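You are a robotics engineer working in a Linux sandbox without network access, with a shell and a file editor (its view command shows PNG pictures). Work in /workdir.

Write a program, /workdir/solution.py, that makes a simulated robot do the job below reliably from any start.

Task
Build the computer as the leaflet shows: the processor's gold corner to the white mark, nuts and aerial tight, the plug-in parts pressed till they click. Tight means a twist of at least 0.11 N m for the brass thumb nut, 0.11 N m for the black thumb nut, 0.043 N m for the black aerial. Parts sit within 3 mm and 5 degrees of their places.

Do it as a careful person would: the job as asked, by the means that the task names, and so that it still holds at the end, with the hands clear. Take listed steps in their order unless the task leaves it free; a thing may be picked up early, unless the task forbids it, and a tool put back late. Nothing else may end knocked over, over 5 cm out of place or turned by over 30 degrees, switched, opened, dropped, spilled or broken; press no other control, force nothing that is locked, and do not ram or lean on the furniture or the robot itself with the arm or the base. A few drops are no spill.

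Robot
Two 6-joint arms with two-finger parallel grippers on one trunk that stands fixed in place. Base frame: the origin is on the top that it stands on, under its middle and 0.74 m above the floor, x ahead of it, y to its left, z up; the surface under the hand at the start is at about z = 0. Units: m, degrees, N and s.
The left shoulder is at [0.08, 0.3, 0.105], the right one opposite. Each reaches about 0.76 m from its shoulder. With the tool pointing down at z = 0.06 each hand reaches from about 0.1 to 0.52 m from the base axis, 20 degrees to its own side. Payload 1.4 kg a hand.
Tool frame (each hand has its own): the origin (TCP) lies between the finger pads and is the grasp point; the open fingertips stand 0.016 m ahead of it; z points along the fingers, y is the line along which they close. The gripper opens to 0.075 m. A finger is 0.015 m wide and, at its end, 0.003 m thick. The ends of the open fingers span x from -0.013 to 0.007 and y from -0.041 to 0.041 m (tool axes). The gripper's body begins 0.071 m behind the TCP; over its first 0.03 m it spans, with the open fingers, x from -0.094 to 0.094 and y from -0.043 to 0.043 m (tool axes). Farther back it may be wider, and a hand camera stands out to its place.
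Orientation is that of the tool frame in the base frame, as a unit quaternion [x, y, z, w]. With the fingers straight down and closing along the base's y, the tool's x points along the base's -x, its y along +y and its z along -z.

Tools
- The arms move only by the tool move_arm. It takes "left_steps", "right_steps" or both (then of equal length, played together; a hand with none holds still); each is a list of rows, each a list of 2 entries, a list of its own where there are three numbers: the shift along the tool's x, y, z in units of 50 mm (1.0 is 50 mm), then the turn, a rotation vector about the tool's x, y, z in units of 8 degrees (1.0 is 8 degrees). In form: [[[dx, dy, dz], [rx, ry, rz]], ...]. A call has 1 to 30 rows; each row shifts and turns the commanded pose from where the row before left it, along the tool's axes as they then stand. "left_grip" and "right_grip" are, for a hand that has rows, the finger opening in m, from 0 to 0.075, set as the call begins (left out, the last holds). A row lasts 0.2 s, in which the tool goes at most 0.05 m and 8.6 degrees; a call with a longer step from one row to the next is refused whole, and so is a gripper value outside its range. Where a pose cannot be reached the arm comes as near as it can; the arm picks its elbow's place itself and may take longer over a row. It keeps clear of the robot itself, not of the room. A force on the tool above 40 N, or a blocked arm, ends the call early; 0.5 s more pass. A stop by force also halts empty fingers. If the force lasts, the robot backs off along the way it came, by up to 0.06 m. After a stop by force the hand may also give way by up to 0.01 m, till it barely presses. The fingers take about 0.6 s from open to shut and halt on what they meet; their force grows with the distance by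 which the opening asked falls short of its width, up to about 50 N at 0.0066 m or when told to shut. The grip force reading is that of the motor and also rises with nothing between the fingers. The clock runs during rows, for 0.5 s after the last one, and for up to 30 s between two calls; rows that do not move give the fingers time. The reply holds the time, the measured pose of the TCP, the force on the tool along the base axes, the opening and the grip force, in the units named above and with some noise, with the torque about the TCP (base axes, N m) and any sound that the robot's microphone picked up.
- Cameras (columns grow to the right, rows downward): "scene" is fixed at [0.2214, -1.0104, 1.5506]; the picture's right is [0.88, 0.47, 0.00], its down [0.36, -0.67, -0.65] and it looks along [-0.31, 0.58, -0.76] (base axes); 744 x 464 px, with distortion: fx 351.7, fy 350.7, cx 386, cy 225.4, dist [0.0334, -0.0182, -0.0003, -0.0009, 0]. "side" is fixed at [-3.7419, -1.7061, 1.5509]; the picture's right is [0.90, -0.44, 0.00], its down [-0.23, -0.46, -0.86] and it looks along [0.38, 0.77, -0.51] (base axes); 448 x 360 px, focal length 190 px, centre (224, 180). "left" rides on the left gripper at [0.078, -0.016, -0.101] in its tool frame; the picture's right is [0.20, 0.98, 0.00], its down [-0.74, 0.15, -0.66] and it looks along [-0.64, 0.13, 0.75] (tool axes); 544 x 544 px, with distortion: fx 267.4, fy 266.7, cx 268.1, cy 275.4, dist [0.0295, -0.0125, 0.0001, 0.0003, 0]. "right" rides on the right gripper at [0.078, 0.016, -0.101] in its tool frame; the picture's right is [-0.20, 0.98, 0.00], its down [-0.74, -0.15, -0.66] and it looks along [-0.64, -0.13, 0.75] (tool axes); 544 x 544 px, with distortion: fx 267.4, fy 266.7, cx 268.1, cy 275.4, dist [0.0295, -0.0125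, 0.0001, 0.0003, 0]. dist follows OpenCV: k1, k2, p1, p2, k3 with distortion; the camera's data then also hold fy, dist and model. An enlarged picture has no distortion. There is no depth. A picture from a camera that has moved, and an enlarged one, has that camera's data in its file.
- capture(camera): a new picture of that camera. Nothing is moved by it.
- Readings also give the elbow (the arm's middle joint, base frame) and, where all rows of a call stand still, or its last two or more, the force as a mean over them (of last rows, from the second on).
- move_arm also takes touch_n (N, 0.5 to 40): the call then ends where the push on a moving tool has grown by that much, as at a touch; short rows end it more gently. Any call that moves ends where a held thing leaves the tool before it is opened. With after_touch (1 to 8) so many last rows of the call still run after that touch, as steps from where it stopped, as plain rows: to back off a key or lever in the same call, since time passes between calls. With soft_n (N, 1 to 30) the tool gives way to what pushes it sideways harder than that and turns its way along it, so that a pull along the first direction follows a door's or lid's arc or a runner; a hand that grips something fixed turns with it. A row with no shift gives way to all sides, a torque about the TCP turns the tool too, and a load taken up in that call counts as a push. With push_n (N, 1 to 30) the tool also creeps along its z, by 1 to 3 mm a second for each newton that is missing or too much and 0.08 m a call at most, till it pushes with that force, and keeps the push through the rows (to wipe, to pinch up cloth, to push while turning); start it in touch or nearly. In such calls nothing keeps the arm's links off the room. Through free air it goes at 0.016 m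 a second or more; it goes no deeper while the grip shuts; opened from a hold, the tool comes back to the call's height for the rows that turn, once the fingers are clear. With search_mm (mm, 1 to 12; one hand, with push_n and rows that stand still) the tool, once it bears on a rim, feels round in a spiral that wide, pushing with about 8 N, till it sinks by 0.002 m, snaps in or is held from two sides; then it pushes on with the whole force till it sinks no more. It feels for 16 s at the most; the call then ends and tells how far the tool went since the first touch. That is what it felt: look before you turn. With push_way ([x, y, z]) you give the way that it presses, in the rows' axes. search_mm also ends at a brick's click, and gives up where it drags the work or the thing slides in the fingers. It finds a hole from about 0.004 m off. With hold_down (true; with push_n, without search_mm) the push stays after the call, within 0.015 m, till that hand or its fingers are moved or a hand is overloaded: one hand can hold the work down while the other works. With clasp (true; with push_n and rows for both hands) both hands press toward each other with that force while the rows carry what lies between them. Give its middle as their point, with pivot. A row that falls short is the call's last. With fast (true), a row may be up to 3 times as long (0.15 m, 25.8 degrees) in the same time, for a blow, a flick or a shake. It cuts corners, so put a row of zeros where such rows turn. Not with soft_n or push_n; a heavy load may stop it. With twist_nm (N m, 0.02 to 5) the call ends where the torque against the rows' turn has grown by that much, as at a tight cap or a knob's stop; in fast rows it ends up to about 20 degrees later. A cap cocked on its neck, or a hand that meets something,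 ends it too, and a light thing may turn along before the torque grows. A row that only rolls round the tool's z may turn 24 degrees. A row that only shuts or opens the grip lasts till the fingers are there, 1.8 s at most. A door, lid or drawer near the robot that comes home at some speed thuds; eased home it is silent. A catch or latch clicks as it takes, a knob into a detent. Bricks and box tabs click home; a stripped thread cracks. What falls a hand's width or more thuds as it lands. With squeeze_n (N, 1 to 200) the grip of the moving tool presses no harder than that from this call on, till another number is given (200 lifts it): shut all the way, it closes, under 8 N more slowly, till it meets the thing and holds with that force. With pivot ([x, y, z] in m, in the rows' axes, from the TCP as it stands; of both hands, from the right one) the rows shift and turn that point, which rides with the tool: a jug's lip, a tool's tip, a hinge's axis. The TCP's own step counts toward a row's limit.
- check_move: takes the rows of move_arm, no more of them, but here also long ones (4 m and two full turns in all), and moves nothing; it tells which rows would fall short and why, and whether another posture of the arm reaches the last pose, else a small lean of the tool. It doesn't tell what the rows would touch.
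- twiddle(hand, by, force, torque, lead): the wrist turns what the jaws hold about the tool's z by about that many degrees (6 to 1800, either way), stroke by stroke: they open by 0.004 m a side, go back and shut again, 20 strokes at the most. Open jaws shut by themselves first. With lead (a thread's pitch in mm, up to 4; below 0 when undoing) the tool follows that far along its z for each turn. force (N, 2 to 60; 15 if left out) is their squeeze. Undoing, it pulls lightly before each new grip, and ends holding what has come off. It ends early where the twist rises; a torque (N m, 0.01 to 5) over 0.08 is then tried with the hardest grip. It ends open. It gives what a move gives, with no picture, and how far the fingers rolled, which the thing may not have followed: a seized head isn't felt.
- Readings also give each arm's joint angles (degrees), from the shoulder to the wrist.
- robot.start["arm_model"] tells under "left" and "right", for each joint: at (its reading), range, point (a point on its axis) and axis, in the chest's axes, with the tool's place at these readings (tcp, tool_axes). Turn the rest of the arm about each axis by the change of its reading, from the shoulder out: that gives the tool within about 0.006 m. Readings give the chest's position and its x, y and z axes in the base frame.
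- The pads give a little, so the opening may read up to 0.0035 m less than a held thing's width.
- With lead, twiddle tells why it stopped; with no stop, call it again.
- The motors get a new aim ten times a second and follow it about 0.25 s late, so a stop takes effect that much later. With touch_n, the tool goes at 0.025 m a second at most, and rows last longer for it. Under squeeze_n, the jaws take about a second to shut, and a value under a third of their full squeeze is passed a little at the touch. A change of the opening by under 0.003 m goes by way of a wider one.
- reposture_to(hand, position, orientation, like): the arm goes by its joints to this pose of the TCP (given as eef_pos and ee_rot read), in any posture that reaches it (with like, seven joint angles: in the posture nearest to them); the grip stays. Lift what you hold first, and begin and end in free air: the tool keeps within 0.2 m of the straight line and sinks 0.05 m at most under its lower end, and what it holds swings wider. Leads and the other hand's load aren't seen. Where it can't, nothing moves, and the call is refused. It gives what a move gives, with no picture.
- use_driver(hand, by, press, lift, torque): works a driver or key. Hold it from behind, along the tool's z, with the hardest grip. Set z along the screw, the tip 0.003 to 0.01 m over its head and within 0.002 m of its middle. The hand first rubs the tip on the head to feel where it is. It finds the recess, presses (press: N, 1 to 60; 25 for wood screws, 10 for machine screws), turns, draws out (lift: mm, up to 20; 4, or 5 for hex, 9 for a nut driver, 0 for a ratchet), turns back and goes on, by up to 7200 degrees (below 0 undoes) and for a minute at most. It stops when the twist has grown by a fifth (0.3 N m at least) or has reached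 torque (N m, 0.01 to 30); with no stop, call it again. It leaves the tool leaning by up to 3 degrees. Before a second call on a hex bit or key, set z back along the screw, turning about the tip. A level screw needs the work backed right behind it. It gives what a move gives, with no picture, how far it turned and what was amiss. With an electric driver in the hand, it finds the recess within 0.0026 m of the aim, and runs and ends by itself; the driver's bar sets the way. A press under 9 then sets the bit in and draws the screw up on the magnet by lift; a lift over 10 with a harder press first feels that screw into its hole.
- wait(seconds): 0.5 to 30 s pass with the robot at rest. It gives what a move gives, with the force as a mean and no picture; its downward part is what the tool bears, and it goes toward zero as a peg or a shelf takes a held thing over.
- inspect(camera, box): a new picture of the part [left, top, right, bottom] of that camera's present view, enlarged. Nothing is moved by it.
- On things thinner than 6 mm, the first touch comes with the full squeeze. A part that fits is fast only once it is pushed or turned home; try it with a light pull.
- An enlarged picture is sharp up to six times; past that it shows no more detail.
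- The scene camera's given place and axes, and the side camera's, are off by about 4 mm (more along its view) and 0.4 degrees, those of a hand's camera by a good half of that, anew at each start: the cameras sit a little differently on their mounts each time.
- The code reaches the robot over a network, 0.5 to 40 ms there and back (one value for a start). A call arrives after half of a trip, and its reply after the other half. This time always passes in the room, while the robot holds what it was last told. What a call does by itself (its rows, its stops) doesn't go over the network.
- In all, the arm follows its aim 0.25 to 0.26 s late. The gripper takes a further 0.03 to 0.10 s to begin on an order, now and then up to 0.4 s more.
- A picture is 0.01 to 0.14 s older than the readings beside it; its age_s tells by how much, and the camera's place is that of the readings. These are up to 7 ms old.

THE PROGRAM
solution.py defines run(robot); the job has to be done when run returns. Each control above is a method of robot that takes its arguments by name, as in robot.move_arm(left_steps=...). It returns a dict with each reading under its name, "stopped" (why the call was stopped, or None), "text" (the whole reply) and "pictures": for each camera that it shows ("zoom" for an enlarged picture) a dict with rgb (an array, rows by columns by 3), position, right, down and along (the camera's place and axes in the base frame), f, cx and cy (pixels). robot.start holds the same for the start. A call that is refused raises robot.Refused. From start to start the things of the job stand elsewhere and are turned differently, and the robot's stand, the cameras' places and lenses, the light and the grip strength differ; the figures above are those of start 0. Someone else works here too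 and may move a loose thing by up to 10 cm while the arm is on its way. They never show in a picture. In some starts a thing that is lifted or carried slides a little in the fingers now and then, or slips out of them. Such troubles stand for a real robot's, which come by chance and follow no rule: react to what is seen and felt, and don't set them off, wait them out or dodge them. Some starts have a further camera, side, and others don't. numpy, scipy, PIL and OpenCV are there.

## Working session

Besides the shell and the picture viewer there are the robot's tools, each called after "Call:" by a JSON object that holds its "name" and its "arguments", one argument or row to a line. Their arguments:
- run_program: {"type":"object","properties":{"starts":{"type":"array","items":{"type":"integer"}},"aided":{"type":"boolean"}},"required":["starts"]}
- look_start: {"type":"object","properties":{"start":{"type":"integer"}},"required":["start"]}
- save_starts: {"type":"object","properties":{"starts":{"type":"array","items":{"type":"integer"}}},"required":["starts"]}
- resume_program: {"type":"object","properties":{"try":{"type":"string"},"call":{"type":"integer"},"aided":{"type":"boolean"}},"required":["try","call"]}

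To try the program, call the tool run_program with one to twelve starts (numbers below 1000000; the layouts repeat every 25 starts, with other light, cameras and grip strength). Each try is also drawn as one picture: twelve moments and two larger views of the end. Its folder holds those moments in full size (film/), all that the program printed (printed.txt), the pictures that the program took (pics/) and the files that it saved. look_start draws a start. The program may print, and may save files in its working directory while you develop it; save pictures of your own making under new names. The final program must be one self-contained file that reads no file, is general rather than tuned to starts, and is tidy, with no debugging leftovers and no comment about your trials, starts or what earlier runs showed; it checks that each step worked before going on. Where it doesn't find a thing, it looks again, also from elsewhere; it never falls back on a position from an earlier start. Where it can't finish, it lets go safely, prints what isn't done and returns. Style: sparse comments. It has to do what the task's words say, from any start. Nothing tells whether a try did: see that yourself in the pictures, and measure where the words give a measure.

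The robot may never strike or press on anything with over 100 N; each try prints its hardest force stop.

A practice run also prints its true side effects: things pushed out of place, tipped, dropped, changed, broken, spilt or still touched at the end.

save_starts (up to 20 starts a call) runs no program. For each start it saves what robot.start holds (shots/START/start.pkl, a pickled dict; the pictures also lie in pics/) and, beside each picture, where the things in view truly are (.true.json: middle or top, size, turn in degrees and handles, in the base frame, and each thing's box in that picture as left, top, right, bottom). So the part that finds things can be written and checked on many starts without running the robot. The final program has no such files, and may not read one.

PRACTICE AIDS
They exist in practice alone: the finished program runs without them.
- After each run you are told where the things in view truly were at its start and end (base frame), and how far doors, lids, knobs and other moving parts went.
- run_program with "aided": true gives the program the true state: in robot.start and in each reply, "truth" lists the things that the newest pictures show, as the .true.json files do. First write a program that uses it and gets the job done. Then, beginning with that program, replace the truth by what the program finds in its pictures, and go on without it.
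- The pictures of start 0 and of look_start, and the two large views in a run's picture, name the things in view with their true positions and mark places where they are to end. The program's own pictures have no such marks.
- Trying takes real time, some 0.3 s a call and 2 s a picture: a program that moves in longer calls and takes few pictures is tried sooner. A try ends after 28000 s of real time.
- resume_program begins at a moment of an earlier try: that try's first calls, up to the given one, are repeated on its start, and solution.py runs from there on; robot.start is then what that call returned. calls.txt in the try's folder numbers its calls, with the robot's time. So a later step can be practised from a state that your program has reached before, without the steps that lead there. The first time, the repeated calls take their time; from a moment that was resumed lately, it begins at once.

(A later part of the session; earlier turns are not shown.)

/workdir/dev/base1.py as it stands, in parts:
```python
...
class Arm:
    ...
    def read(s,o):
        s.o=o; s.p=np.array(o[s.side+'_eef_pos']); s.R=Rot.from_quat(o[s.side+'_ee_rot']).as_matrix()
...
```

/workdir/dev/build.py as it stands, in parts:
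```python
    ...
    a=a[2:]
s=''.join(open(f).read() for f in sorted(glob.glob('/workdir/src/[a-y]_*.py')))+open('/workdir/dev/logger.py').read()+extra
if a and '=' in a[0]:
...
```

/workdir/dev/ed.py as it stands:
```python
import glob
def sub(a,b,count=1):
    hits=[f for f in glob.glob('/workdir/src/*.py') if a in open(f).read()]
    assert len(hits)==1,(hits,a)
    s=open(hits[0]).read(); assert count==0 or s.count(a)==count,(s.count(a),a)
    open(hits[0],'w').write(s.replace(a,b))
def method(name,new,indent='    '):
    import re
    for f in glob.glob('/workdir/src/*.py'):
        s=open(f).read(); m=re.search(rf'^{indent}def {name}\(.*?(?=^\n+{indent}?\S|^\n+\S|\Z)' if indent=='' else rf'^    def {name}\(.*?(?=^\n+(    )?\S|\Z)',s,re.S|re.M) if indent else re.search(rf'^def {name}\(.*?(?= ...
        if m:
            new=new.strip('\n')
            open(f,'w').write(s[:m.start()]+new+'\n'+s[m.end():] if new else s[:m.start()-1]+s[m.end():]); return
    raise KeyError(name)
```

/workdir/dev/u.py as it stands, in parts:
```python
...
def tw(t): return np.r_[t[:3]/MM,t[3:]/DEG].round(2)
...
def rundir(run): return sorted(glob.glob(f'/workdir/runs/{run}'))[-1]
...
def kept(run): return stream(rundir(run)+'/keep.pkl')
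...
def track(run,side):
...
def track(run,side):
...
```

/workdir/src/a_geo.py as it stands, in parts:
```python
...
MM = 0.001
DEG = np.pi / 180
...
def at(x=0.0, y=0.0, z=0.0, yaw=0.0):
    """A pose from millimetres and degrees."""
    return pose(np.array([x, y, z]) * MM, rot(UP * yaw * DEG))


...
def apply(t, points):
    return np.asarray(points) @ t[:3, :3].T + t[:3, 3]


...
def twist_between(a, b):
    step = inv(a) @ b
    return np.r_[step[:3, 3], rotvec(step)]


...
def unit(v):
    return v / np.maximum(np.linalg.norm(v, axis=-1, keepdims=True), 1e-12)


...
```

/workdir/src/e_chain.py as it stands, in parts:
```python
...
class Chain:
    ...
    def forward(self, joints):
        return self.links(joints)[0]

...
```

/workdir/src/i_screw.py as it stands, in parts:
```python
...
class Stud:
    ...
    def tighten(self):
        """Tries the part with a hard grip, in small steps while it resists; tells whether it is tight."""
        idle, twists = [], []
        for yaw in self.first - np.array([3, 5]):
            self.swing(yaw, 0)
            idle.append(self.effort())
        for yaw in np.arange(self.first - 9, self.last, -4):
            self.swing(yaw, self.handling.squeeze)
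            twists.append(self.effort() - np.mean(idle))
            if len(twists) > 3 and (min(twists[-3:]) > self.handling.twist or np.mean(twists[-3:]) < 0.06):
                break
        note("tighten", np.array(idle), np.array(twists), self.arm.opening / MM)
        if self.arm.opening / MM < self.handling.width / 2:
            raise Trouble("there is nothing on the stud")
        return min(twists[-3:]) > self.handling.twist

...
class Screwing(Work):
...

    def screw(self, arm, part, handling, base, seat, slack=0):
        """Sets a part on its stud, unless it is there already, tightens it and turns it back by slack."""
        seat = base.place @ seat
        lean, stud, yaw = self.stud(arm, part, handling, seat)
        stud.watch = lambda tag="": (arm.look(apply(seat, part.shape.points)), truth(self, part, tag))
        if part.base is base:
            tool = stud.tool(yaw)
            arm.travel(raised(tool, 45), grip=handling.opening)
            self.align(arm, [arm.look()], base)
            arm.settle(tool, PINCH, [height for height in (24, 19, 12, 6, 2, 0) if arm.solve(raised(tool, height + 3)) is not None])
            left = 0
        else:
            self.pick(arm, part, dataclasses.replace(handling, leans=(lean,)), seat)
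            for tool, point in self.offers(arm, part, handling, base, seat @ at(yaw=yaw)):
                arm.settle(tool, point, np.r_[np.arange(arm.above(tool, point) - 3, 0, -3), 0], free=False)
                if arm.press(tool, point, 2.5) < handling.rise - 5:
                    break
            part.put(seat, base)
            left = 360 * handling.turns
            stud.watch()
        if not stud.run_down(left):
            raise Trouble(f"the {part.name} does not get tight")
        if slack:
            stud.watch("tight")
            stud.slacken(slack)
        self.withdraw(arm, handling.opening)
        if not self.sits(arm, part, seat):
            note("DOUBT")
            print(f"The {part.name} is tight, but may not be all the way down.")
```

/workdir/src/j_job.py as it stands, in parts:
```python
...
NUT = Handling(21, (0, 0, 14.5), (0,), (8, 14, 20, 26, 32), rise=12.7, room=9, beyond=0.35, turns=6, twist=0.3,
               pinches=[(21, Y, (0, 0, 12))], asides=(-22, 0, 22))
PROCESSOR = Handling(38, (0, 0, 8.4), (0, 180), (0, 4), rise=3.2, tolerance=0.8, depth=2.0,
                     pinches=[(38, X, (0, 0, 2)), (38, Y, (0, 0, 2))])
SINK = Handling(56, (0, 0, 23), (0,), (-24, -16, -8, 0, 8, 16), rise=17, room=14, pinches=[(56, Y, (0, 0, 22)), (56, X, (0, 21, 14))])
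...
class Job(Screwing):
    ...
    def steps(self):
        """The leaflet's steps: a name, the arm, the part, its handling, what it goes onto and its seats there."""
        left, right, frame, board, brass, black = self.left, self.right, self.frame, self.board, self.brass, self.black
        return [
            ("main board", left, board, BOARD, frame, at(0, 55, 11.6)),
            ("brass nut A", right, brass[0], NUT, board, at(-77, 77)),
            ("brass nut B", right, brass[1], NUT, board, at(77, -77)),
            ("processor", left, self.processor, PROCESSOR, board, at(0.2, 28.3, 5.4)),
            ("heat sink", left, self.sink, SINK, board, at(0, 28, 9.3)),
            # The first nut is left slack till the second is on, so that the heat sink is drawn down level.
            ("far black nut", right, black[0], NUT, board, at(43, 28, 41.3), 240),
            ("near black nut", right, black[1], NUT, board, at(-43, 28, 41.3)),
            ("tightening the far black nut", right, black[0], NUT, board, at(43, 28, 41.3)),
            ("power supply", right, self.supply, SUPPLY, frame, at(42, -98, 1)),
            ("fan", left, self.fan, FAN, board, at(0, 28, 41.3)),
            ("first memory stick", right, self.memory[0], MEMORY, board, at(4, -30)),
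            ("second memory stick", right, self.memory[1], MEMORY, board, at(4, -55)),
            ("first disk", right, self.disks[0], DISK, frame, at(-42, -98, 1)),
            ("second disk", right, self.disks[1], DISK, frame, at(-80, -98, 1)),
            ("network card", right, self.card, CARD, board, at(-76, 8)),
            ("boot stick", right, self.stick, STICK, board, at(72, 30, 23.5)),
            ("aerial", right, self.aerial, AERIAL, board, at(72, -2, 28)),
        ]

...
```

View /workdir/tmp/a.png

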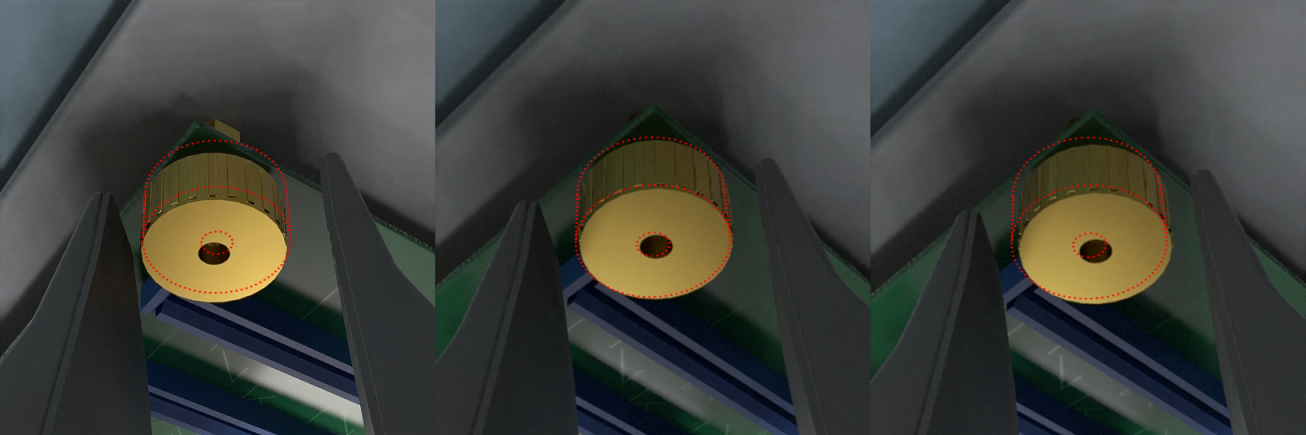

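```bash
cd /workdir && for r in runs/037_* runs/036_*; do echo $(basename $r | cut -c10-) $(grep -A1 "check main board" $r/log.txt | tail -2 | cut -d' ' -f2- | cut -c1-62) $(awk '/===== brass/{f=1} f&&/held/{h=1} f&&h&&/TRUE/{print $3,$4,$5; f=0;h=0}' $r/log.txt); done; grep -n "def frame_shape" -A18 src/c_things.py; grep -n "def nut_shape" -A8 src/c_things.py
```

```text
124 check main board 0.8 (0.98 0.35 -0.72 -0.26 -0.34 -0.03) TRUE (351 55 46) yaw -90.0 tilt 0 (18 74) (274 130 44) (428 -23 45)
125 check main board 0.76 (0.68 0.77 -0.18 0 -0.38 0.02) TRUE (351 56 46) yaw -90.0 tilt 0 (18 74) (274 131 44) (427 -22 48)
126 check main board 0.8 (0.87 -0.27 -0.49 -0.09 -0.25 0.06) TRUE (351 54 46) yaw -90.0 tilt 0 (18 74) (275 130 44) (428 -25 46)
127 check main board 0.79 (-0.25 0 -0.62 -0.21 -0.33 -0.09) TRUE (349 55 46) yaw -90.0 tilt 0 (18 74) (274 129 46) (426 -25 45)
128 check main board 0.78 (-0.34 0.88 -0.34 -0.01 -0.23 -0.09) TRUE (349 56 46) yaw -90.0 tilt 0 (18 74) (274 132 42) (426 -23 45)
129 check main board 0.77 (0.42 0.4 -0.11 0.01 -0.26 -0.25) TRUE (350 55 46) yaw -90.0 tilt 0 (18 74) (275 132 47) (428 -24 46)
131 check main board 0.8 (0.87 -0.09 -0.38 -0.06 -0.31 0.01) TRUE (351 55 46) yaw -90.0 tilt 0 (18 74) (274 131 44) (427 -25 48)
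133 check main board 0.78 (0.28 0.59 -0.66 -0.16 -0.22 0.18) TRUE (350 55 46) yaw -90.0 tilt 0 (18 74) (273 131 45) (428 -22 46)
135 check main board 0.78 (0.98 1.03 -0.44 -0.11 -0.25 0.03) TRUE (351 56 46) yaw -90.0 tilt 0 (18 74) (274 132 47) (427 -23 47)
136 check main board 0.8 (-0.21 -0.05 -0.4 -0.11 -0.35 0.13) TRUE (350 55 46) yaw -90.0 tilt 0 (18 74) (273 129 46) (426 -24 45)
138 check main board 0.79 (0.84 0.18 -0.52 -0.14 -0.3 -0.03) TRUE (351 55 46) yaw -90.0 tilt 0 (18 74) (275 131 45) (428 -23 46)
140 check main board 0.78 (0.94 -0.37 -0.42 -0.08 -0.2 -0.02) TRUE (351 54 46) yaw -90.0 tilt 0 (18 74) (273 129 44) (428 -25 46)
112 check main board 0.8 (0.77 1 -0.37 -0.05 -0.25 -0.01) TRUE (350 56 46) yaw -90.0 tilt 0 (18 74) (275 134 51) (428 -24 47)
113 check main board 0.78 (0.98 0.66 -0.49 -0.18 -0.3 0.02) TRUE (351 55 46) yaw -90.0 tilt 0 (18 74) (276 131 49) (428 -23 45)
114 check main board 0.78 (0.96 0.48 -0.49 -0.13 -0.24 0) TRUE (351 55 46) yaw -90.0 tilt 0 (18 74) (275 131 43) (429 -24 47)
115 check main board 0.8 (0.77 0.83 -0.48 -0.14 -0.33 0) TRUE (351 55 46) yaw -90.0 tilt 0 (18 74) (274 130 41) (427 -24 41)
116 check main board 0.8 (0.82 0.86 -0.39 -0.03 -0.33 0.01) TRUE (351 56 46) yaw -90.0 tilt 0 (18 74) (274 131 45) (429 -23 47)
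117 check main board 0.77 (0.96 1 -0.63 -0.3 -0.35 0.03) TRUE (351 56 46) yaw -90.0 tilt 0 (18 74) (276 131 48) (428 -24 46)
118 check main board 0.78 (0.94 -0.14 -0.6 -0.24 -0.25 -0.07) TRUE (351 54 46) yaw -90.0 tilt 0 (18 74) (274 130 45) (428 -25 47)
119 check main board 0.78 (0.83 0.82 -0.51 -0.13 -0.33 0.09) TRUE (351 56 46) yaw -90.0 tilt 0 (18 74) (276 131 49) (427 -24 46)
120 check main board 0.78 (0.28 0.93 -0.37 -0.07 -0.33 0.03) TRUE (350 56 46) yaw -90.0 tilt 0 (18 74) (274 131 45) (428 -23 47)
121 check main board 0.78 (0.99 0.68 -0.26 0 -0.19 0.02) TRUE (351 55 46) yaw -90.0 tilt 0 (18 74) (274 131 43) (428 -23 47)
122 check main board 0.78 (0.6 0.94 -0.3 -0.06 -0.3 0.04) TRUE (350 56 46) yaw -90.0 tilt 0 (18 74) (275 131 44) (428 -24 46)
123 check main board 0.78 (0.6 0.65 -0.33 -0.01 -0.25 -0.09) TRUE (350 55 46) yaw -90.0 tilt 0 (18 74) (275 132 45) (428 -23 47)
64:def frame_shape():
65-    shape = Shape(3).rect(0, 0, 199.5, 299.5, -0.4).solid(0, 0, 199, 299, -8, -0.6).painted("plain", 0, 50, 100, 100, 0)
66-    for x in (-80, -42):
67-        shape.well(x, -98, 13.1, 73.5, 1.5, 0, 23.7)
68-    shape.well(42, -98, 98.2, 58.2, 1.9, 0, 11.5)
69-    shape.spacing = 1.5
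70-    for (x, y), top in zip(BOARD_HOLES, (23, 23, 15, 15)):
71-        shape.flanks(x, y + 55, 4.2, 4.2, 0, 9.5).flanks(x, y + 55, 1.95, 1.95, 10, top)
72-    return shape
73-
74-
75-def board_shape():
76-    shape = Shape(2.5).rect(0, 0, 170, 170, 0).solid(0, 0, 170, 170, -1.6, 0).tinted(GREEN)
77-    for x, y in BOARD_HOLES:
78-        shape.circle(x, y, 2.65, 0)
79-    for x, y, dx, dy in ((-40, 71, 12, 12), (-18, 71, 14, 8), (-50, -12, 10, 10), (30, -12, 16, 8), (0, -73, 40, 8)):
80-        shape.rect(x, y, dx + 0.5, dy + 0.5, 0.6)
81-    shape.loop([(-34.1, 62.3, 0), (-19.7, 62.3, 0), (-34.1, 47.9, 0)])
82-    shape.box(0, 28, 43.7, 43.7, 0, 5.4).rect(0, 28, 32.3, 32.3, 5.5).painted("warm", 0, 28, 26, 26, 5.5)
121:def nut_shape(tint):
122-    shape = Shape(0.8, ROUND).rod(0, 0, 10.6, 5.1, 15).tinted(tint).circle(0, 0, 2.25, 15).rod(0, 0, 6, 0, 5.1).circle(0, 0, 2.25, 0)
123-    return shape.painted("warm" if tint is GOLD else "dark", 0, 0, 12, 12, 15)
124-
125-
126-def stand_shape():
127-    shape = Shape(2.5).rect(0, 0, 169.7, 169.7, 7.3).solid(0, 0, 169.7, 169.7, 0, 7.3).painted("warm", -79, 0, 5, 156, 8)
128-    for y in (66, 30):
129-        shape.well(0, y, 134.5, 8.2, 3.75, 8, 26)
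```

```bash
cd /workdir && cat > dev/t_bias.py <<'E'
from u import *
import re,sys,collections
np.set_printoptions(precision=2,suppress=True,linewidth=170)
D=collections.defaultdict(list)
for r in sum((runs(p) for p in sys.argv[1:]),[]):
    L=open(rundir(r)+'/log.txt').read(); K={k['view']:k for k in kept(r) if k['tag']=='after'}
    for sec in L.split('===== ')[1:]:
        name=' '.join(sec.split('\n')[0].split()[:-1])
        fin=re.findall(r'check .*\n.*TRUE  \((.*?)\)',sec)
        if not fin or 'nut' not in name or 'tight' in name: continue
        fin=np.array(fin[-1].split(),float)
        for m in re.finditer(r'\[(\d+)\] held .*\n.*TRUE  \((.*?)\)',sec):
            k=K[int(m[1])]; P=[p for n,p,h in k['things'] if h][0]; B=[p for n,p,h in k['things'] if n=='main board'][0]; F=[p for n,p,h in k['things'] if n=='frame'][0]
            xy={'brass nut A':(-77,77),'brass nut B':(77,-77),'far black nut':(43,28),'near black nut':(-43,28)}[name]
            true=np.array(m[2].split(),float)-fin
            c=apply(P,np.array([0,0,7.5*MM])); ray=unit((c-k['camera'][:3,3])[:2]); z=41.3*('black' in name)+7.5
            eb=true-(c-(B@at(*xy,z))[:3,3])/MM; ef=true-(c-(F@at(xy[0],xy[1]+55,11.6+z))[:3,3])/MM
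            D[name].append(np.r_[eb,ef,ray])
for n,v in D.items():
    A=np.array(v); print(n,len(A),'board',A[:,:3].mean(0),A[:,:3].std(0),'frame',A[:,3:6].mean(0),A[:,3:6].std(0),'ray',A[:,6:].mean(0))
E
cd dev; python t_bias.py '036_*' '037_*'
```

```text
brass nut A 28 board [ 0.71 -0.51  0.18] [0.49 0.75 0.55] frame [ 0.05 -0.91  1.13] [0.31 0.47 0.56] ray [0.09 0.99]
brass nut B 25 board [ 0.64 -0.98  0.97] [0.58 0.63 0.36] frame [ 0.02 -1.47  0.88] [0.4  0.45 0.35] ray [-0.03  0.99]
far black nut 22 board [-0.12 -0.31  0.2 ] [0.43 0.88 0.44] frame [-0.52 -0.88  0.49] [0.61 1.03 0.47] ray [0.52 0.85]
near black nut 23 board [ 0.15 -0.18  0.33] [0.59 0.62 0.79] frame [-0.23 -0.78  1.03] [0.79 0.79 0.85] ray [0.25 0.96]
```

```bash
cd /workdir && python - <<'E'
import sys
sys.path.insert(0,'/workdir/dev')
from ed import *
sub('''    def screw(self, arm, part, handling, base, seat, slack=0):
        """Sets a part on its stud, unless it is there already, tightens it and turns it back by slack."""
        seat = base.place @ seat
''','''    def screw(self, arm, part, handling, carrier, seat, slack=0):
        """Sets a part on a stud of the carrier, unless it is there already, tightens it and turns it back by slack."""
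        seat, base = carrier.place @ seat, self.board
''')
sub('brass[0], NUT, board, at(-77, 77))','brass[0], BRASS_NUT, frame, at(-77, 132, 11.1))')
sub('brass[1], NUT, board, at(77, -77))','brass[1], BRASS_NUT, frame, at(77, -22, 11.1))')
sub('''asides=(-22, 0, 22))
''','''asides=(-22, 0, 22))
BRASS_NUT = dataclasses.replace(NUT, beyond=1.2)
''')
E
./py <<'E'
from u import *
np.set_printoptions(precision=1,suppress=True,linewidth=170)
for r,a,b in (('037_start131',415,422),('037_start140',455,464),('037_start140',468,481)):
    ch,out=track(r,'right')
    for n,c,m,q0,o in out:
        if a<=n<=b: print(n,round(o['t'],1),tw(twist_between(ch.forward(c*DEG),ch.forward(m*DEG))),round(o['right_opening']*1000,1),o['right_finger_force'],o['right_contact_force'])
    print()
E
```

```text
415 630.9 [ 2.1  0.6  3.1 -0.1  0.2  0.3] 30.0 0.0 [3.5, 1.6, 0.4]
417 632.1 [ 1.6 -0.1 -1.6  0.1  0.2 -0. ] 30.0 0.0 [-2.0, -2.6, -0.6]
418 633.3 [ 1.5  0.8 -1.3 -0.1  0.1 -0.1] 30.0 0.0 [-1.8, -0.9, -0.5]
419 634.6 [ 1.7 -0.2 -3.1  0.2  0.4 -0.3] 0.0 43.9 [-2.7, -1.9, -0.7]
420 635.8 [ 1.3 -0.5 -3.2  0.2  0.3 -0.2] 0.0 43.5 [1.6, -0.3, 1.3]
421 636.9 [ 1.6  0.3 -3.2  0.   0.3 -0.2] 0.0 43.3 [-2.0, -1.6, 0.2]
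422 638.0 [ 1.2  0.1 -3.2 -0.   0.1 -0.3] 0.0 43.4 [-3.1, -2.7, -0.4]

455 665.5 [ 1.   0.3  3.4 -0.2 -0.1  0.1] 30.3 0.0 [1.7, 0.9, -0.2]
457 666.7 [ 0.7  0.8  2.4 -0.2  0.  -0. ] 30.3 0.1 [2.5, 1.3, 0.0]
458 667.8 [ 0.4  0.5 -0.2 -0.1 -0.1 -0.1] 30.3 0.2 [-2.0, -1.9, -0.8]
459 669.2 [ 0.2 -0.7 -0.9 -0.1  0.1 -1. ] 19.5 54.9 [5.5, 3.7, 2.1]
460 670.3 [ 1.  -0.2 -0.6 -0.1  0.  -1.5] 19.5 54.7 [-0.6, -1.7, 0.4]
461 671.5 [ 1.4 -0.1 -0.6 -0.2  0.3 -1. ] 19.2 54.9 [-1.5, -3.1, 0.3]
462 672.6 [ 1.9  0.2 -0.8  0.   0.5  0.7] 18.3 55.1 [-1.7, -1.0, -0.8]
463 673.7 [ 2.2  0.1 -1.1 -0.1  0.6 -0.7] 18.3 54.9 [0.5, -1.6, 1.3]
464 675.7 [ 20.2  -8.9  -4.5  -1.5   4.9 -21.4] 0.0 35.2 [-6.7, -5.1, -1.8]

468 685.3 [-0.6  0.1  3.3 -0.4 -0.3  0.1] 29.4 0.0 [-5.6, -7.3, -2.5]
470 686.5 [-0.   0.4  1.  -0.3 -0.2 -0.3] 29.4 0.1 [-1.6, -1.5, -0.8]
471 687.7 [ 0.4  0.1 -0.8 -0.2 -0.  -0.1] 29.4 0.0 [-1.3, -1.0, -1.4]
472 689.0 [ 0.8 -0.4 -1.1 -0.2 -0.2 -1.6] 19.5 54.7 [7.0, 5.5, 2.8]
473 690.1 [-1.   0.2 -0.6 -0.4 -0.  -1.8] 19.5 55.1 [-5.5, -5.8, -1.0]
474 691.3 [-0.1 -0.2 -1.2 -0.3  0.1 -1.9] 19.5 54.7 [5.1, 4.4, 1.7]
475 692.4 [ 0.3  0.4 -0.6 -0.5  0.1 -2.1] 19.5 55.5 [-4.1, -3.9, 0.2]
476 693.6 [ 0.4  0.2 -0.9 -0.4  0.1 -2.4] 19.5 55.5 [-1.2, -1.2, 0.3]
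477 694.7 [ 1.1  0.4 -0.7 -0.4  0.3 -2.6] 19.8 54.6 [-1.3, -2.7, -0.3]
478 695.9 [ 1.3  0.6 -0.8 -0.3  0.5 -2. ] 19.5 55.0 [-2.2, -2.6, -0.3]
479 697.0 [ 2.   0.8 -1.1 -0.2  0.5  0.1] 18.9 55.4 [-2.8, -2.5, 0.4]
480 698.2 [-0.  -0.1 -8.1  0.8  0.4 -0.5] 0.0 42.5 [-8.0, -7.5, -2.3]
```

```bash
cd /workdir && python - <<'E'
import sys
sys.path.insert(0,'/workdir/dev')
from ed import *
sub('''        idle, twists = [], []
''','''        idle, twists, self.height = [], [], 0
''')
E
grep -h "tighten" runs/037_*/log.txt | grep -v ===== | awk '{print $NF}' | sort -n | uniq -c | awk '{printf "%s:%s ",$2,$1}'; echo; grep -n -E "note\(|truth\(|watch|_TIME|_tb|tw\(|tp\(" src/*.py | cut -c1-110
```

```text
0.0:2 8.3:1 8.4:3 8.5:2 8.6:5 8.7:1 18.1:1 18.2:1 18.3:5 18.4:7 18.5:14 18.6:3 18.7:3 18.8:3 18.9:2 19.1:2 19.2:2 19.3:2 19.4:2 19.5:6 19.6:13 19.7:4 19.8:4 
src/b_shape.py:123:        size = np.ptp(self.points, axis=0)
src/f_arm.py:206:            note("  settle", height, -miss, -rotvec(tool[:3, :3] @ self.place[:3, :3].T) / DE
src/f_arm.py:230:        note("  press", force, (apply(self.place, point) - apply(tool, point)) / MM, -rotvec(
src/f_arm.py:239:            half = np.clip(np.ptp(pixels, axis=0).max() / 2 + 25, 60, size / 2)
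src/g_scene.py:117:            note("found", thing.name, fit and fit.merit, fit and tp(thing.place))
src/g_scene.py:160:        note("examine", thing.name, fit.merit, fit.count, tp(fit.place))
src/g_scene.py:178:                note("find", thing.name, *([fits[0].merit, fits[0].count, tp(fits[0].place)
src/g_scene2.py:113:        wobble = corners[:, 2].max() / np.ptp(corners[corners[:, 2] < 1.5 * MM, :2], axis=
src/g_scene2.py:210:                note("choose", part.name, np.array([costs[s] for s in steps]).round(1), tp
src/h_work.py:26:        note("spot", part.name, fit.share, fit.merit, tw(twist_between(part.place, fit.place)
src/h_work.py:53:        note("shut", arm.opening / MM, tw(slide))
src/h_work.py:98:        note("ROOM", other.name, tp(rest.place))
src/h_work.py:136:        note("base", fits[0].merit, fits[1].merit, tw(twist_between(before, arm.place)))
src/h_work.py:153:        note("held", held.merit, tw(twist_between(pinch, held.place @ inv(part.place) @ pinc
src/h_work.py:181:            truth(self, part)
src/h_work.py:184:            note("MISSED", offset)
src/h_work.py:203:            note("check", part.name, fit.merit, tw(miss))
src/h_work.py:204:            truth(self, part)
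src/h_work.py:226:            note("sits", self.sits(arm, part, goal))
src/i_screw.py:43:        note("  stroke", turned, (apply(arm.place, PINCH) - apply(self.tool(yaw), PINCH)) / 
src/i_screw.py:66:        note("tighten", np.array(idle), np.array(twists), self.arm.opening / MM)
src/i_screw.py:81:                self.watch(round(turned))
src/i_screw.py:113:        note("arcs", [(round(a[0]), round(a[-1])) if a else None for a in arcs.values()])
src/i_screw.py:123:        stud.watch = lambda tag="": (arm.look(apply(seat, part.shape.points)), truth(self, 
src/i_screw.py:138:            stud.watch()
src/i_screw.py:142:            stud.watch("tight")
src/i_screw.py:146:            note("DOUBT")
src/j_job.py:62:                note("RETRY", str(trouble), "" if isinstance(trouble, Trouble) else _tb.format
src/j_job.py:80:            note("=====", name, _TIME[0])
src/j_job.py:84:        note("STOPPED", _tb.format_exc())
```

```bash
cd /workdir && cat src/a_geo.py | head -30; cat src/g_scene.py
```

```text
"""Builds the spare PC of the leaflet with two arms, guided by the hand cameras."""
import contextlib
import dataclasses
import functools
import itertools

import cv2
import numpy as np
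from scipy.spatial.transform import Rotation

MM = 0.001
DEG = np.pi / 180
UP = np.array([0.0, 0.0, 1.0])
DOWN = np.diag([-1.0, 1.0, -1.0])
PINCH = np.array([0.0, 0.0, 0.008])
FINGERTIP = np.array([[-0.006, 0.0, 0.0155], [0.007, 0.0, 0.0155]])
QUARTER_TURNS = Rotation.create_group("O").as_matrix()


# ---------------------------------------------------------------- poses

def rot(vector):
    return cv2.Rodrigues(np.asarray(vector, float))[0]


def rotvec(matrix):
    return Rotation.from_matrix(matrix[:3, :3]).as_rotvec()


def pose(position=(0, 0, 0), rotation=None):


# ---------------------------------------------------------------- finding things

TABLE = np.array([[0.03, -0.62], [0.58, 0.62]])
LEAFLET = 0.52
SCAN = ((260, 25, 200), (160, 45, 145), (160, -15, 145), (160, -70, 145), (260, -5, 200), (260, -45, 200))
LEVEL = spread(20, 20, 1.5, 0.3, 0.3, 10)


class Scene:
    """What stands where."""

    def __init__(self, robot):
        self.frame = Thing("frame", frame_shape(), 8)
        self.stand = Thing("parts stand", stand_shape())
        self.board = Thing("main board", board_shape(), 23.6, 2.5)
        self.processor = Thing("processor", processor_shape(), 16)
        self.sink = Thing("heat sink", sink_shape(), weight=1.0)
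        self.fan = Thing("fan", fan_shape())
        self.supply = Thing("power supply", supply_shape(), weight=3.5)
        self.brass = [Thing("brass nut", nut_shape(GOLD)) for _ in range(2)]
        self.black = [Thing("black nut", nut_shape(BLACK)) for _ in range(2)]
        self.memory = [Thing("memory stick", memory_shape(), base=self.stand, local=at(0, y, 8)) for y in (66, 30)]
        self.disks = [Thing("disk", disk_shape(), weight=1.0, base=self.stand, local=at(x, -38, 8)) for x in (24, 66)]
        self.card = Thing("network card", card_shape(), base=self.stand, local=at(-16, -38, 8) @ pose(rotation=rot([0, -3 * DEG, 0])))
        self.stick = Thing("boot stick", stick_shape(), base=self.stand, local=at(-64, -12, 8))
        self.aerial = Thing("aerial", aerial_shape(), base=self.stand, local=at(-64, -62, 8))
        self.fixture = Thing("robot", fixture_shape(), local=np.eye(4))
        self.things = [self.frame, self.stand, self.board, self.processor, self.sink, self.fan, self.supply, *self.brass,
                       *self.black, *self.memory, *self.disks, self.card, self.stick, self.aerial, self.fixture]
        self.homes = {thing: thing.local for thing in self.things if thing.base is self.stand}
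        self.supports = {self.board: rest_shape(), self.processor: block_shape()}
        self.left, self.right = (Arm(robot, side, self.things) for side in ("left", "right"))

    def around(self, thing):
        return [other for other in self.things if other is not thing and other.place is not None
                and np.linalg.norm(other.place[:3, 3] - thing.place[:3, 3]) < 0.25]

    def fit(self, views, thing, prior, reach, anchor=None):
        return fit_edges(views, thing.shape, thing.place, prior, reach, self.around(thing), anchor)

    def detail(self, view, thing):
        return view.detail(thing.shape, thing.place, [other for other in self.around(thing) if other.base is not thing])

    def search(self, views, thing, area=TABLE, prior=LEVEL, count=12):
        """The best fit of a thing that stands anywhere in the area, if there is a good one."""
        before, best = (thing.base, thing.local), None
        taken = [other for other in self.things if other is not thing and other.base is None and other.place is not None
                 and other.shape.paint]
        places, grain = candidates(views, thing.shape, thing.height * MM, area, count, taken)
        for place in places:
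            thing.put(place)
            for view in sorted(views, key=lambda view: -self.detail(view, thing))[:2]:
                thing.put(place)
                fit = self.fit([view], thing, prior, 4 * grain)
                thing.put(fit.place)
                fit.view = view
                if (fit.merit > (best.merit if best else 0.38) and self.detail(view, thing) > 0.35
                        and colour_share(view, thing.shape, fit.place) > 0.45
                        and clearance(apply(fit.place, thing.shape.centre[None]), taken) > 3):
                    best = fit
        thing.base, thing.local = before
        return best

    def find_frame(self, arm, view):
        """Finds the frame in a view whose tilt is not yet known."""
        camera = view.camera
        for tilt in sorted(np.mgrid[-6:7:3, -6:7:3].reshape(2, -1).T, key=np.linalg.norm):
            view.camera = pose(camera[:3, 3], rot(np.r_[tilt, 0] * DEG) @ camera[:3, :3])
            fit = self.search([view], self.frame, prior=spread(30, 30, 15, 3, 3, 10), count=3)
            if fit and fit.share > 0.75:
                arm.learn(view, self.frame, fit)
                return True
        return False

    def calibrate(self, arm):
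        """Looks round the table, and at the frame from several sides; returns the views of the table."""
        arm.travel(arm.polar(260, 0, 200))
        arm.calibrate_mount()
        views = self.scan(arm)
        if not self.find_frame(arm, views[-1]):
            arm.travel(arm.polar(220, -40 * arm.outward, 210))
            if not self.find_frame(arm, arm.look()):
                raise Trouble("the frame is not to be seen")
        for x, y, twist, lean in ((-40, -40, 0, 25), (-40, -30, 70, 0), (-40, -30, -70, 0), (-60, 10, 20, 5)):
            self.frame.put(arm.calibration.marks[self.frame.name][0])
            point = apply(self.frame.place, np.array([x, y + 30 * arm.outward, 0]) * MM)
            arm.travel(arm.viewpoint(point, 240, arm.bearing(point) + twist, lean))
            view = arm.look()
            fit = self.fit([view], self.frame, spread(10, 10, 5, 2, 2, 3), 15)
            if fit.share > 0.7:
                arm.learn(view, self.frame, fit)
        arm.park()
        return views

    def scan(self, arm, turn=0):
        views = []
        for radius, bearing, height in SCAN:
            arm.travel(arm.polar(radius, (bearing + turn) * arm.outward, height), grip=75)
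            views.append(arm.look())
        return views

    def survey(self):
        views = self.calibrate(self.left) + self.calibrate(self.right)
        self.left.calibration.agree(self.frame.name, self.frame.place)
        for thing in (self.board, self.stand, self.supply, self.sink, self.fan, self.processor, *self.brass, *self.black):
            for view in views:
                view.camera = view.arm.calibration.tool(view.joints) @ view.arm.mount
            large = thing in (self.board, self.stand)
            fit = self.search(views, thing, prior=spread(20, 20, 5, 1, 1, 10) if large else LEVEL)
            if fit:
                thing.put(fit.place)
                if large:
                    fit.view.arm.learn(fit.view, thing, fit)
                    thing.put(fit.view.arm.calibration.marks[thing.name][0])
            note("found", thing.name, fit and fit.merit, fit and tp(thing.place))
        for nuts in (self.brass, self.black):
            nuts.sort(key=lambda nut: 0 if nut.place is None else -self.right.radius(nut.place[:3, 3]))

    def refine(self, views, thing, place):
        """Fits a thing to each view by itself, as no camera's pose is exact, and merges the fits."""
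        lever = thing.shape.radius / MM * DEG
        thing.put(place)
        for reach in (2.5 + 4 * lever, 2.5, 2):
            prior = about(pose(thing.shape.centre), np.eye(4), spread(*[reach] * 3, *[reach / lever] * 3))
            fits = [self.fit([view], thing, prior, reach) for view in views]
            weights = [np.linalg.inv(np.linalg.inv(fit.info + prior) + np.linalg.inv(prior) / 8) for fit in fits]
            pull = sum(weight @ twist_between(thing.place, fit.place) for weight, fit in zip(weights, fits))
            thing.put(nudged(thing.place, np.linalg.solve(sum(weights), pull)))
        fits = [self.fit([view], thing, spread(1, 1, 1, 0.4, 0.4, 0.4), 2) for view in views]
        count = sum(fit.count for fit in fits)
        coloured = np.mean([colour_share(view, thing.shape, fit.place) for view, fit in zip(views, fits)]) > 0.4
        return Fit(thing.place, count=count, merit=coloured * sum(fit.merit * fit.count for fit in fits) / (count + 10))

    def identify(self, views, thing, places):
        """The fits of a thing at the places and of their look-alikes, the best first."""
        fits = []
        for place, turn in itertools.product(places, thing.shape.lookalikes()):
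            if not any(thing.shape.coincides(place @ turn, fit.place) for fit in fits):
                fits.append(self.refine(views, thing, place @ turn))
        return sorted(fits, key=lambda fit: (0.25 - fit.merit) * fit.count)

    def circle(self, arm, point, distance, points=None):
        """Views of a point from several sides, enlarged round the points if any are given."""
        aim, views = arm.polar(np.clip(arm.radius(point), 150, 430), arm.bearing(point), point[2] / MM)[:3, 3], []
        for twist, lean in ((70, 5), (0, 25), (0, 0), (-70, 5)):
            with contextlib.suppress(Trouble):
                arm.travel(arm.viewpoint(aim, distance, arm.bearing(aim) + twist, lean), grip=75)
                views.append(arm.look(points))
        if not views:
            raise Trouble(f"the {arm.side} arm cannot look there")
        return views

    def examine(self, arm, thing, places):
        """Looks closely at the places, which lie together; tells whether the thing is there, and takes in how it lies."""
        shape, before = thing.shape, (thing.place, thing.base)
        views = self.circle(arm, apply(places[0], shape.centre), 215 + shape.radius / MM, apply(places[0], shape.points))
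        fit = self.identify(views, thing, places)[0]
        note("examine", thing.name, fit.merit, fit.count, tp(fit.place))
        if fit.merit < 0.45:
            thing.put(*before)
        elif before[1] and shape.coincides(before[0], fit.place):
            thing.put(*before)
        else:
            thing.put(shape.rested(fit.place))
        return fit.merit >= 0.45

    def find(self, arm, thing):
        """Looks for a part that is not where it was: first nearby, then all over the arm's side of the table."""
        last = (arm if thing.place is None else thing).place[:3, 3] * [1, 1, 0]
        grid = [arm.polar(radius, bearing, 0)[:3, 3] for radius, step in ((170, 45), (330, 25)) for bearing in range(-2 * step, 3 * step, step)]
        for point in [last] + sorted(grid, key=lambda point: np.linalg.norm(point - last)):
            thing.put(None)
            views = self.circle(arm, point, 270)
            fits = self.identify(views, thing, Hunt(views, thing.shape, arm.surroundings(self.fixture)).poses(point, 6))
            for _ in range(2):
                note("find", thing.name, *([fits[0].merit, fits[0].count, tp(fits[0].place)] if fits else []))
                thing.put(None)
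                near = [fit for fit in fits if np.linalg.norm(apply(fit.place - fits[0].place, thing.shape.centre)) < thing.shape.radius]
                if near and near[0].merit > 0.4 and self.examine(arm, thing, [fit.place for fit in near[:4]]):
                    return
                fits = [fit for fit in fits if fit not in near]
        raise Trouble(f"the {thing.name} is not to be seen")

    def find_stand(self, arm, stand):
        for turn in (0, 12, -12):
            fit = self.search(self.scan(arm, turn), stand)
            if fit:
                stand.put(fit.place)
                return
        raise Trouble(f"the {stand.name} is not to be seen")
```

```bash
cd /workdir; ls; ls dev src; cat dev/build.py; cat dev/logger.py; grep -n "note(\|truth(\|watch" src/*.py | wc -l; grep -n "note(\|truth(\|watch" src/*.py
```

```text
dev
pics
py
runs
shots
solution.py
src
src_bak_0310
src_bak_0610
src_bak_0900
start0
tmp
dev:
_e.py
b_cpu.py
b_cpu2.py
base0.py
base1.py
build.py
ck
cover.py
ed.py
errfit.py
errfit2.py
errfit3.py
fm.py
g_board.py
g_finger.py
g_frame.py
g_parts.py
g_stand.py
gb.py
kin0.py
lg
lint.py
logger.py
mont.py
obs.py
pr.py
sm
t1.py
t2.py
t3.py
t4.py
t_bias.py
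t_choose.py
t_col.py
t_dbg.py
t_enter.py
t_entry.py
t_est.py
t_find.py
t_fit.py
t_fric.py
t_hand.py
t_hunt.py
t_ident.py
t_plan.py
t_sight.py
t_slide.py
t_slide2.py
t_survey.py
u.py
x_drop.py
x_fetch.py
x_hand.py
x_nut.py
x_opts.py
x_self.py

src:
a_geo.py
b_shape.py
c_things.py
d_vision.py
d_vision2.py
e_chain.py
f_arm.py
g_scene.py
g_scene2.py
h_work.py
i_screw.py
j_job.py
"""build.py [--from RUN:stepname] [--x file] step step ..."""
import sys,glob,pickle,base64,copy
a=sys.argv[1:]; state=None; extra=''
def stream(path):
    out=[]
    with open(path,'rb') as f:
        while True:
            try: out.append(pickle.load(f))
            except EOFError: return out
while a and a[0].startswith('--'):
    if a[0]=='--x': extra=open(a[1]).read()
    else:
        run,name=a[1].split(':'); d=sorted(glob.glob(f'/workdir/runs/{run}'))[-1]
        state=[k for k in stream(d+'/keep.pkl') if k['tag']=='state' and k['name'].startswith(name)][0]['state']
        st=stream(d+'/calls.pkl')[0][3]
        if st['t']>0:
            line=[l for l in open(d+'/solution.py') if l.startswith('_STATE =')][0]; st=pickle.loads(base64.b64decode(line.split("'")[1]))['start']
        state['start']=st; print('resume',d.split('/')[-1],'call',state['call'])
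    a=a[2:]
s=''.join(open(f).read() for f in sorted(glob.glob('/workdir/src/[a-y]_*.py')))+open('/workdir/dev/logger.py').read()+extra
if a and '=' in a[0]:
    a={(tuple(pickle.load(open(f'/workdir/shots/{n}/start.pkl','rb'))['pictures']['scene']['position'])[0] if n else None):x.split('=')[1].split(',') for x in a for n in x.split('=')[0].split(',')}
    a={(round(float(k),4) if k else k):v for k,v in a.items()}
s+=f"\n_ONLY = {a!r}\n_STATE = "+(f"_pickle.loads(_b64.b64decode({base64.b64encode(pickle.dumps(state)).decode()!r}))" if state else 'None')+'\n'
open('/workdir/solution.py','w').write(s); compile(s,'s','exec')


import pickle as _pickle, time as _time, traceback as _tb, base64 as _b64
_LOGF = [None]; _CALL = [0]; _LAST = [None]; _TIME = [0]
def note(*a):
    if _LOGF[0] is None: _LOGF[0] = open('log.txt', 'a')
    print(f'[{_CALL[0]}]', *['(' + ' '.join(f'{y:g}' for y in np.round(x, 2) + 0.0) + ')' if isinstance(x, np.ndarray) else round(float(x), 2) if isinstance(x, (float, np.floating)) else x for x in a], file=_LOGF[0], flush=True)
def keep(tag, **k):
    with open('keep.pkl', 'ab') as f: _pickle.dump(dict(tag=tag, call=_CALL[0], **k), f)
def tw(t): return np.r_[t[:3] / MM, t[3:] / DEG].round(2)
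def tp(t): return tw(np.r_[t[:3, 3], rotvec(t)])
def _things(arm): return [(t.name, t.place, t.base is arm) for t in arm.things]
def _flush():
    if _LAST[0]:
        call, v = _LAST[0]; keep('after', view=call, camera=v.camera, things=_things(v.arm)); _LAST[0] = None
class _Proxy:
    def __init__(s, robot):
        s._r = robot; s.start = robot.start; s.Refused = robot.Refused; s._f = open('calls.pkl', 'wb'); s._put('start', {}, robot.start)
    def _put(s, name, kw, o):
        o = dict(o); s.last = o
        if 'pictures' in o: o['pictures'] = {k: {a: b for a, b in v.items() if a != 'rgb'} for k, v in o['pictures'].items()}
        _pickle.dump((_CALL[0], name, kw, o), s._f); s._f.flush()
    def __getattr__(s, name):
        def call(**kw):
            _flush(); _CALL[0] += 1
            try: o = getattr(s._r, name)(**kw)
            except s.Refused as e:
                note('REFUSED', name, str(e)); s._put(name, kw, {'refused': str(e)}); raise
            s._put(name, kw, o); _TIME[0] = o.get('t', _TIME[0])
            extra = [l for l in o['text'].split('\n') if l and not l.startswith(('t:', 'left_', 'right_', 'chest', 'left joints', 'right joints', 'stops so far', 'stopped in'))]
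            if name not in ('capture', 'inspect', 'check_move') and (extra or o.get('stopped')): note('>>', name, o.get('t'), o.get('stopped'), ' | '.join(extra))
            return o
        return call
_look = Arm.look
def _look2(self, *a, **k):
    v = _look(self, *a, **k)
    keep('view', side=self.side, camera=v.camera, mount=self.mount, opening=self.opening, joints=self.joints, shift=self.shift, things=_things(self))
    _LAST[0] = _CALL[0], v
    return v
Arm.look = _look2
def truth(job, part, tag=''):
    c = [t for t in job.left.robot.last.get('truth') or [] if all(w in t['name'] for w in part.name.split())]
    if c:
        t = min(c, key=lambda t: np.linalg.norm(t['centre'][:2] - part.place[:2, 3]))
        note('TRUE', tag, np.array(t['centre']) / MM, 'yaw', t['yaw'], 'tilt', t.get('tilt'), np.array(t['foot_top_z']) / MM, {k: v for k, v in t.items() if k not in ('name', 'centre', 'yaw', 'tilt', 'foot_top_z', 'box', 'size')} or '')
_steps = Job.steps
def _steps2(job):
    out = _steps(job)
    if not job.handlings: return out
    only = _ONLY.get(round(float(job.left.robot.start['pictures']['scene']['position'][0]), 4), _ONLY.get(None)) if isinstance(_ONLY, dict) else _ONLY
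    for n in only or []:
        if n.startswith('x_'): globals()[n](job)
    only = [n for n in only or [] if not n.startswith('x_')]
    return [m for n in only for m in out if n.replace('_', ' ') in m[0]] if only else out
Job.steps = _steps2
_run = run
def run(robot):
    t0 = _time.process_time(); p = _Proxy(robot)
    try: _run(p)
    except Exception: note(_tb.format_exc()); print(_tb.format_exc()[-200:])
    note('===== end', _TIME[0]); _flush()
27
src/f_arm.py:206:            note("  settle", height, -miss, -rotvec(tool[:3, :3] @ self.place[:3, :3].T) / DEG, self.force)
src/f_arm.py:230:        note("  press", force, (apply(self.place, point) - apply(tool, point)) / MM, -rotvec(tool[:3, :3] @ self.place[:3, :3].T) / DEG, self.force)
src/g_scene.py:117:            note("found", thing.name, fit and fit.merit, fit and tp(thing.place))
src/g_scene.py:160:        note("examine", thing.name, fit.merit, fit.count, tp(fit.place))
src/g_scene.py:178:                note("find", thing.name, *([fits[0].merit, fits[0].count, tp(fits[0].place)] if fits else []))
src/g_scene2.py:210:                note("choose", part.name, np.array([costs[s] for s in steps]).round(1), tp(grip.tool @ pose(PINCH) @ inv(pose(rotation=DOWN))), (arm.solve(places[step] @ grip.tool) / DEG).round(), *([tp(places[steps[1]])] if len(steps) > 2 else []), int((stages > 0).sum()), int((stages > 1).sum()))
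src/h_work.py:26:        note("spot", part.name, fit.share, fit.merit, tw(twist_between(part.place, fit.place)))
src/h_work.py:53:        note("shut", arm.opening / MM, tw(slide))
src/h_work.py:98:        note("ROOM", other.name, tp(rest.place))
src/h_work.py:136:        note("base", fits[0].merit, fits[1].merit, tw(twist_between(before, arm.place)))
src/h_work.py:153:        note("held", held.merit, tw(twist_between(pinch, held.place @ inv(part.place) @ pinch)), slid.merit, tw(np.r_[shift, turn]), "SLID" * bool(1 < size < 5 and slid.merit > held.merit + 0.04 * (1 + size)))
src/h_work.py:181:            truth(self, part)
src/h_work.py:184:            note("MISSED", offset)
src/h_work.py:203:            note("check", part.name, fit.merit, tw(miss))
src/h_work.py:204:            truth(self, part)
src/h_work.py:226:            note("sits", self.sits(arm, part, goal))
src/i_screw.py:43:        note("  stroke", turned, (apply(arm.place, PINCH) - apply(self.tool(yaw), PINCH)) / MM, arm.opening / MM, arm.force, arm.torque @ arm.place[:3, 2])
src/i_screw.py:66:        note("tighten", np.array(idle), np.array(twists), self.arm.opening / MM)
src/i_screw.py:81:                self.watch(round(turned))
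src/i_screw.py:113:        note("arcs", [(round(a[0]), round(a[-1])) if a else None for a in arcs.values()])
src/i_screw.py:123:        stud.watch = lambda tag="": (arm.look(apply(seat, part.shape.points)), truth(self, part, tag))
src/i_screw.py:138:            stud.watch()
src/i_screw.py:142:            stud.watch("tight")
src/i_screw.py:146:            note("DOUBT")
src/j_job.py:62:                note("RETRY", str(trouble), "" if isinstance(trouble, Trouble) else _tb.format_exc())
src/j_job.py:80:            note("=====", name, _TIME[0])
src/j_job.py:84:        note("STOPPED", _tb.format_exc())
```

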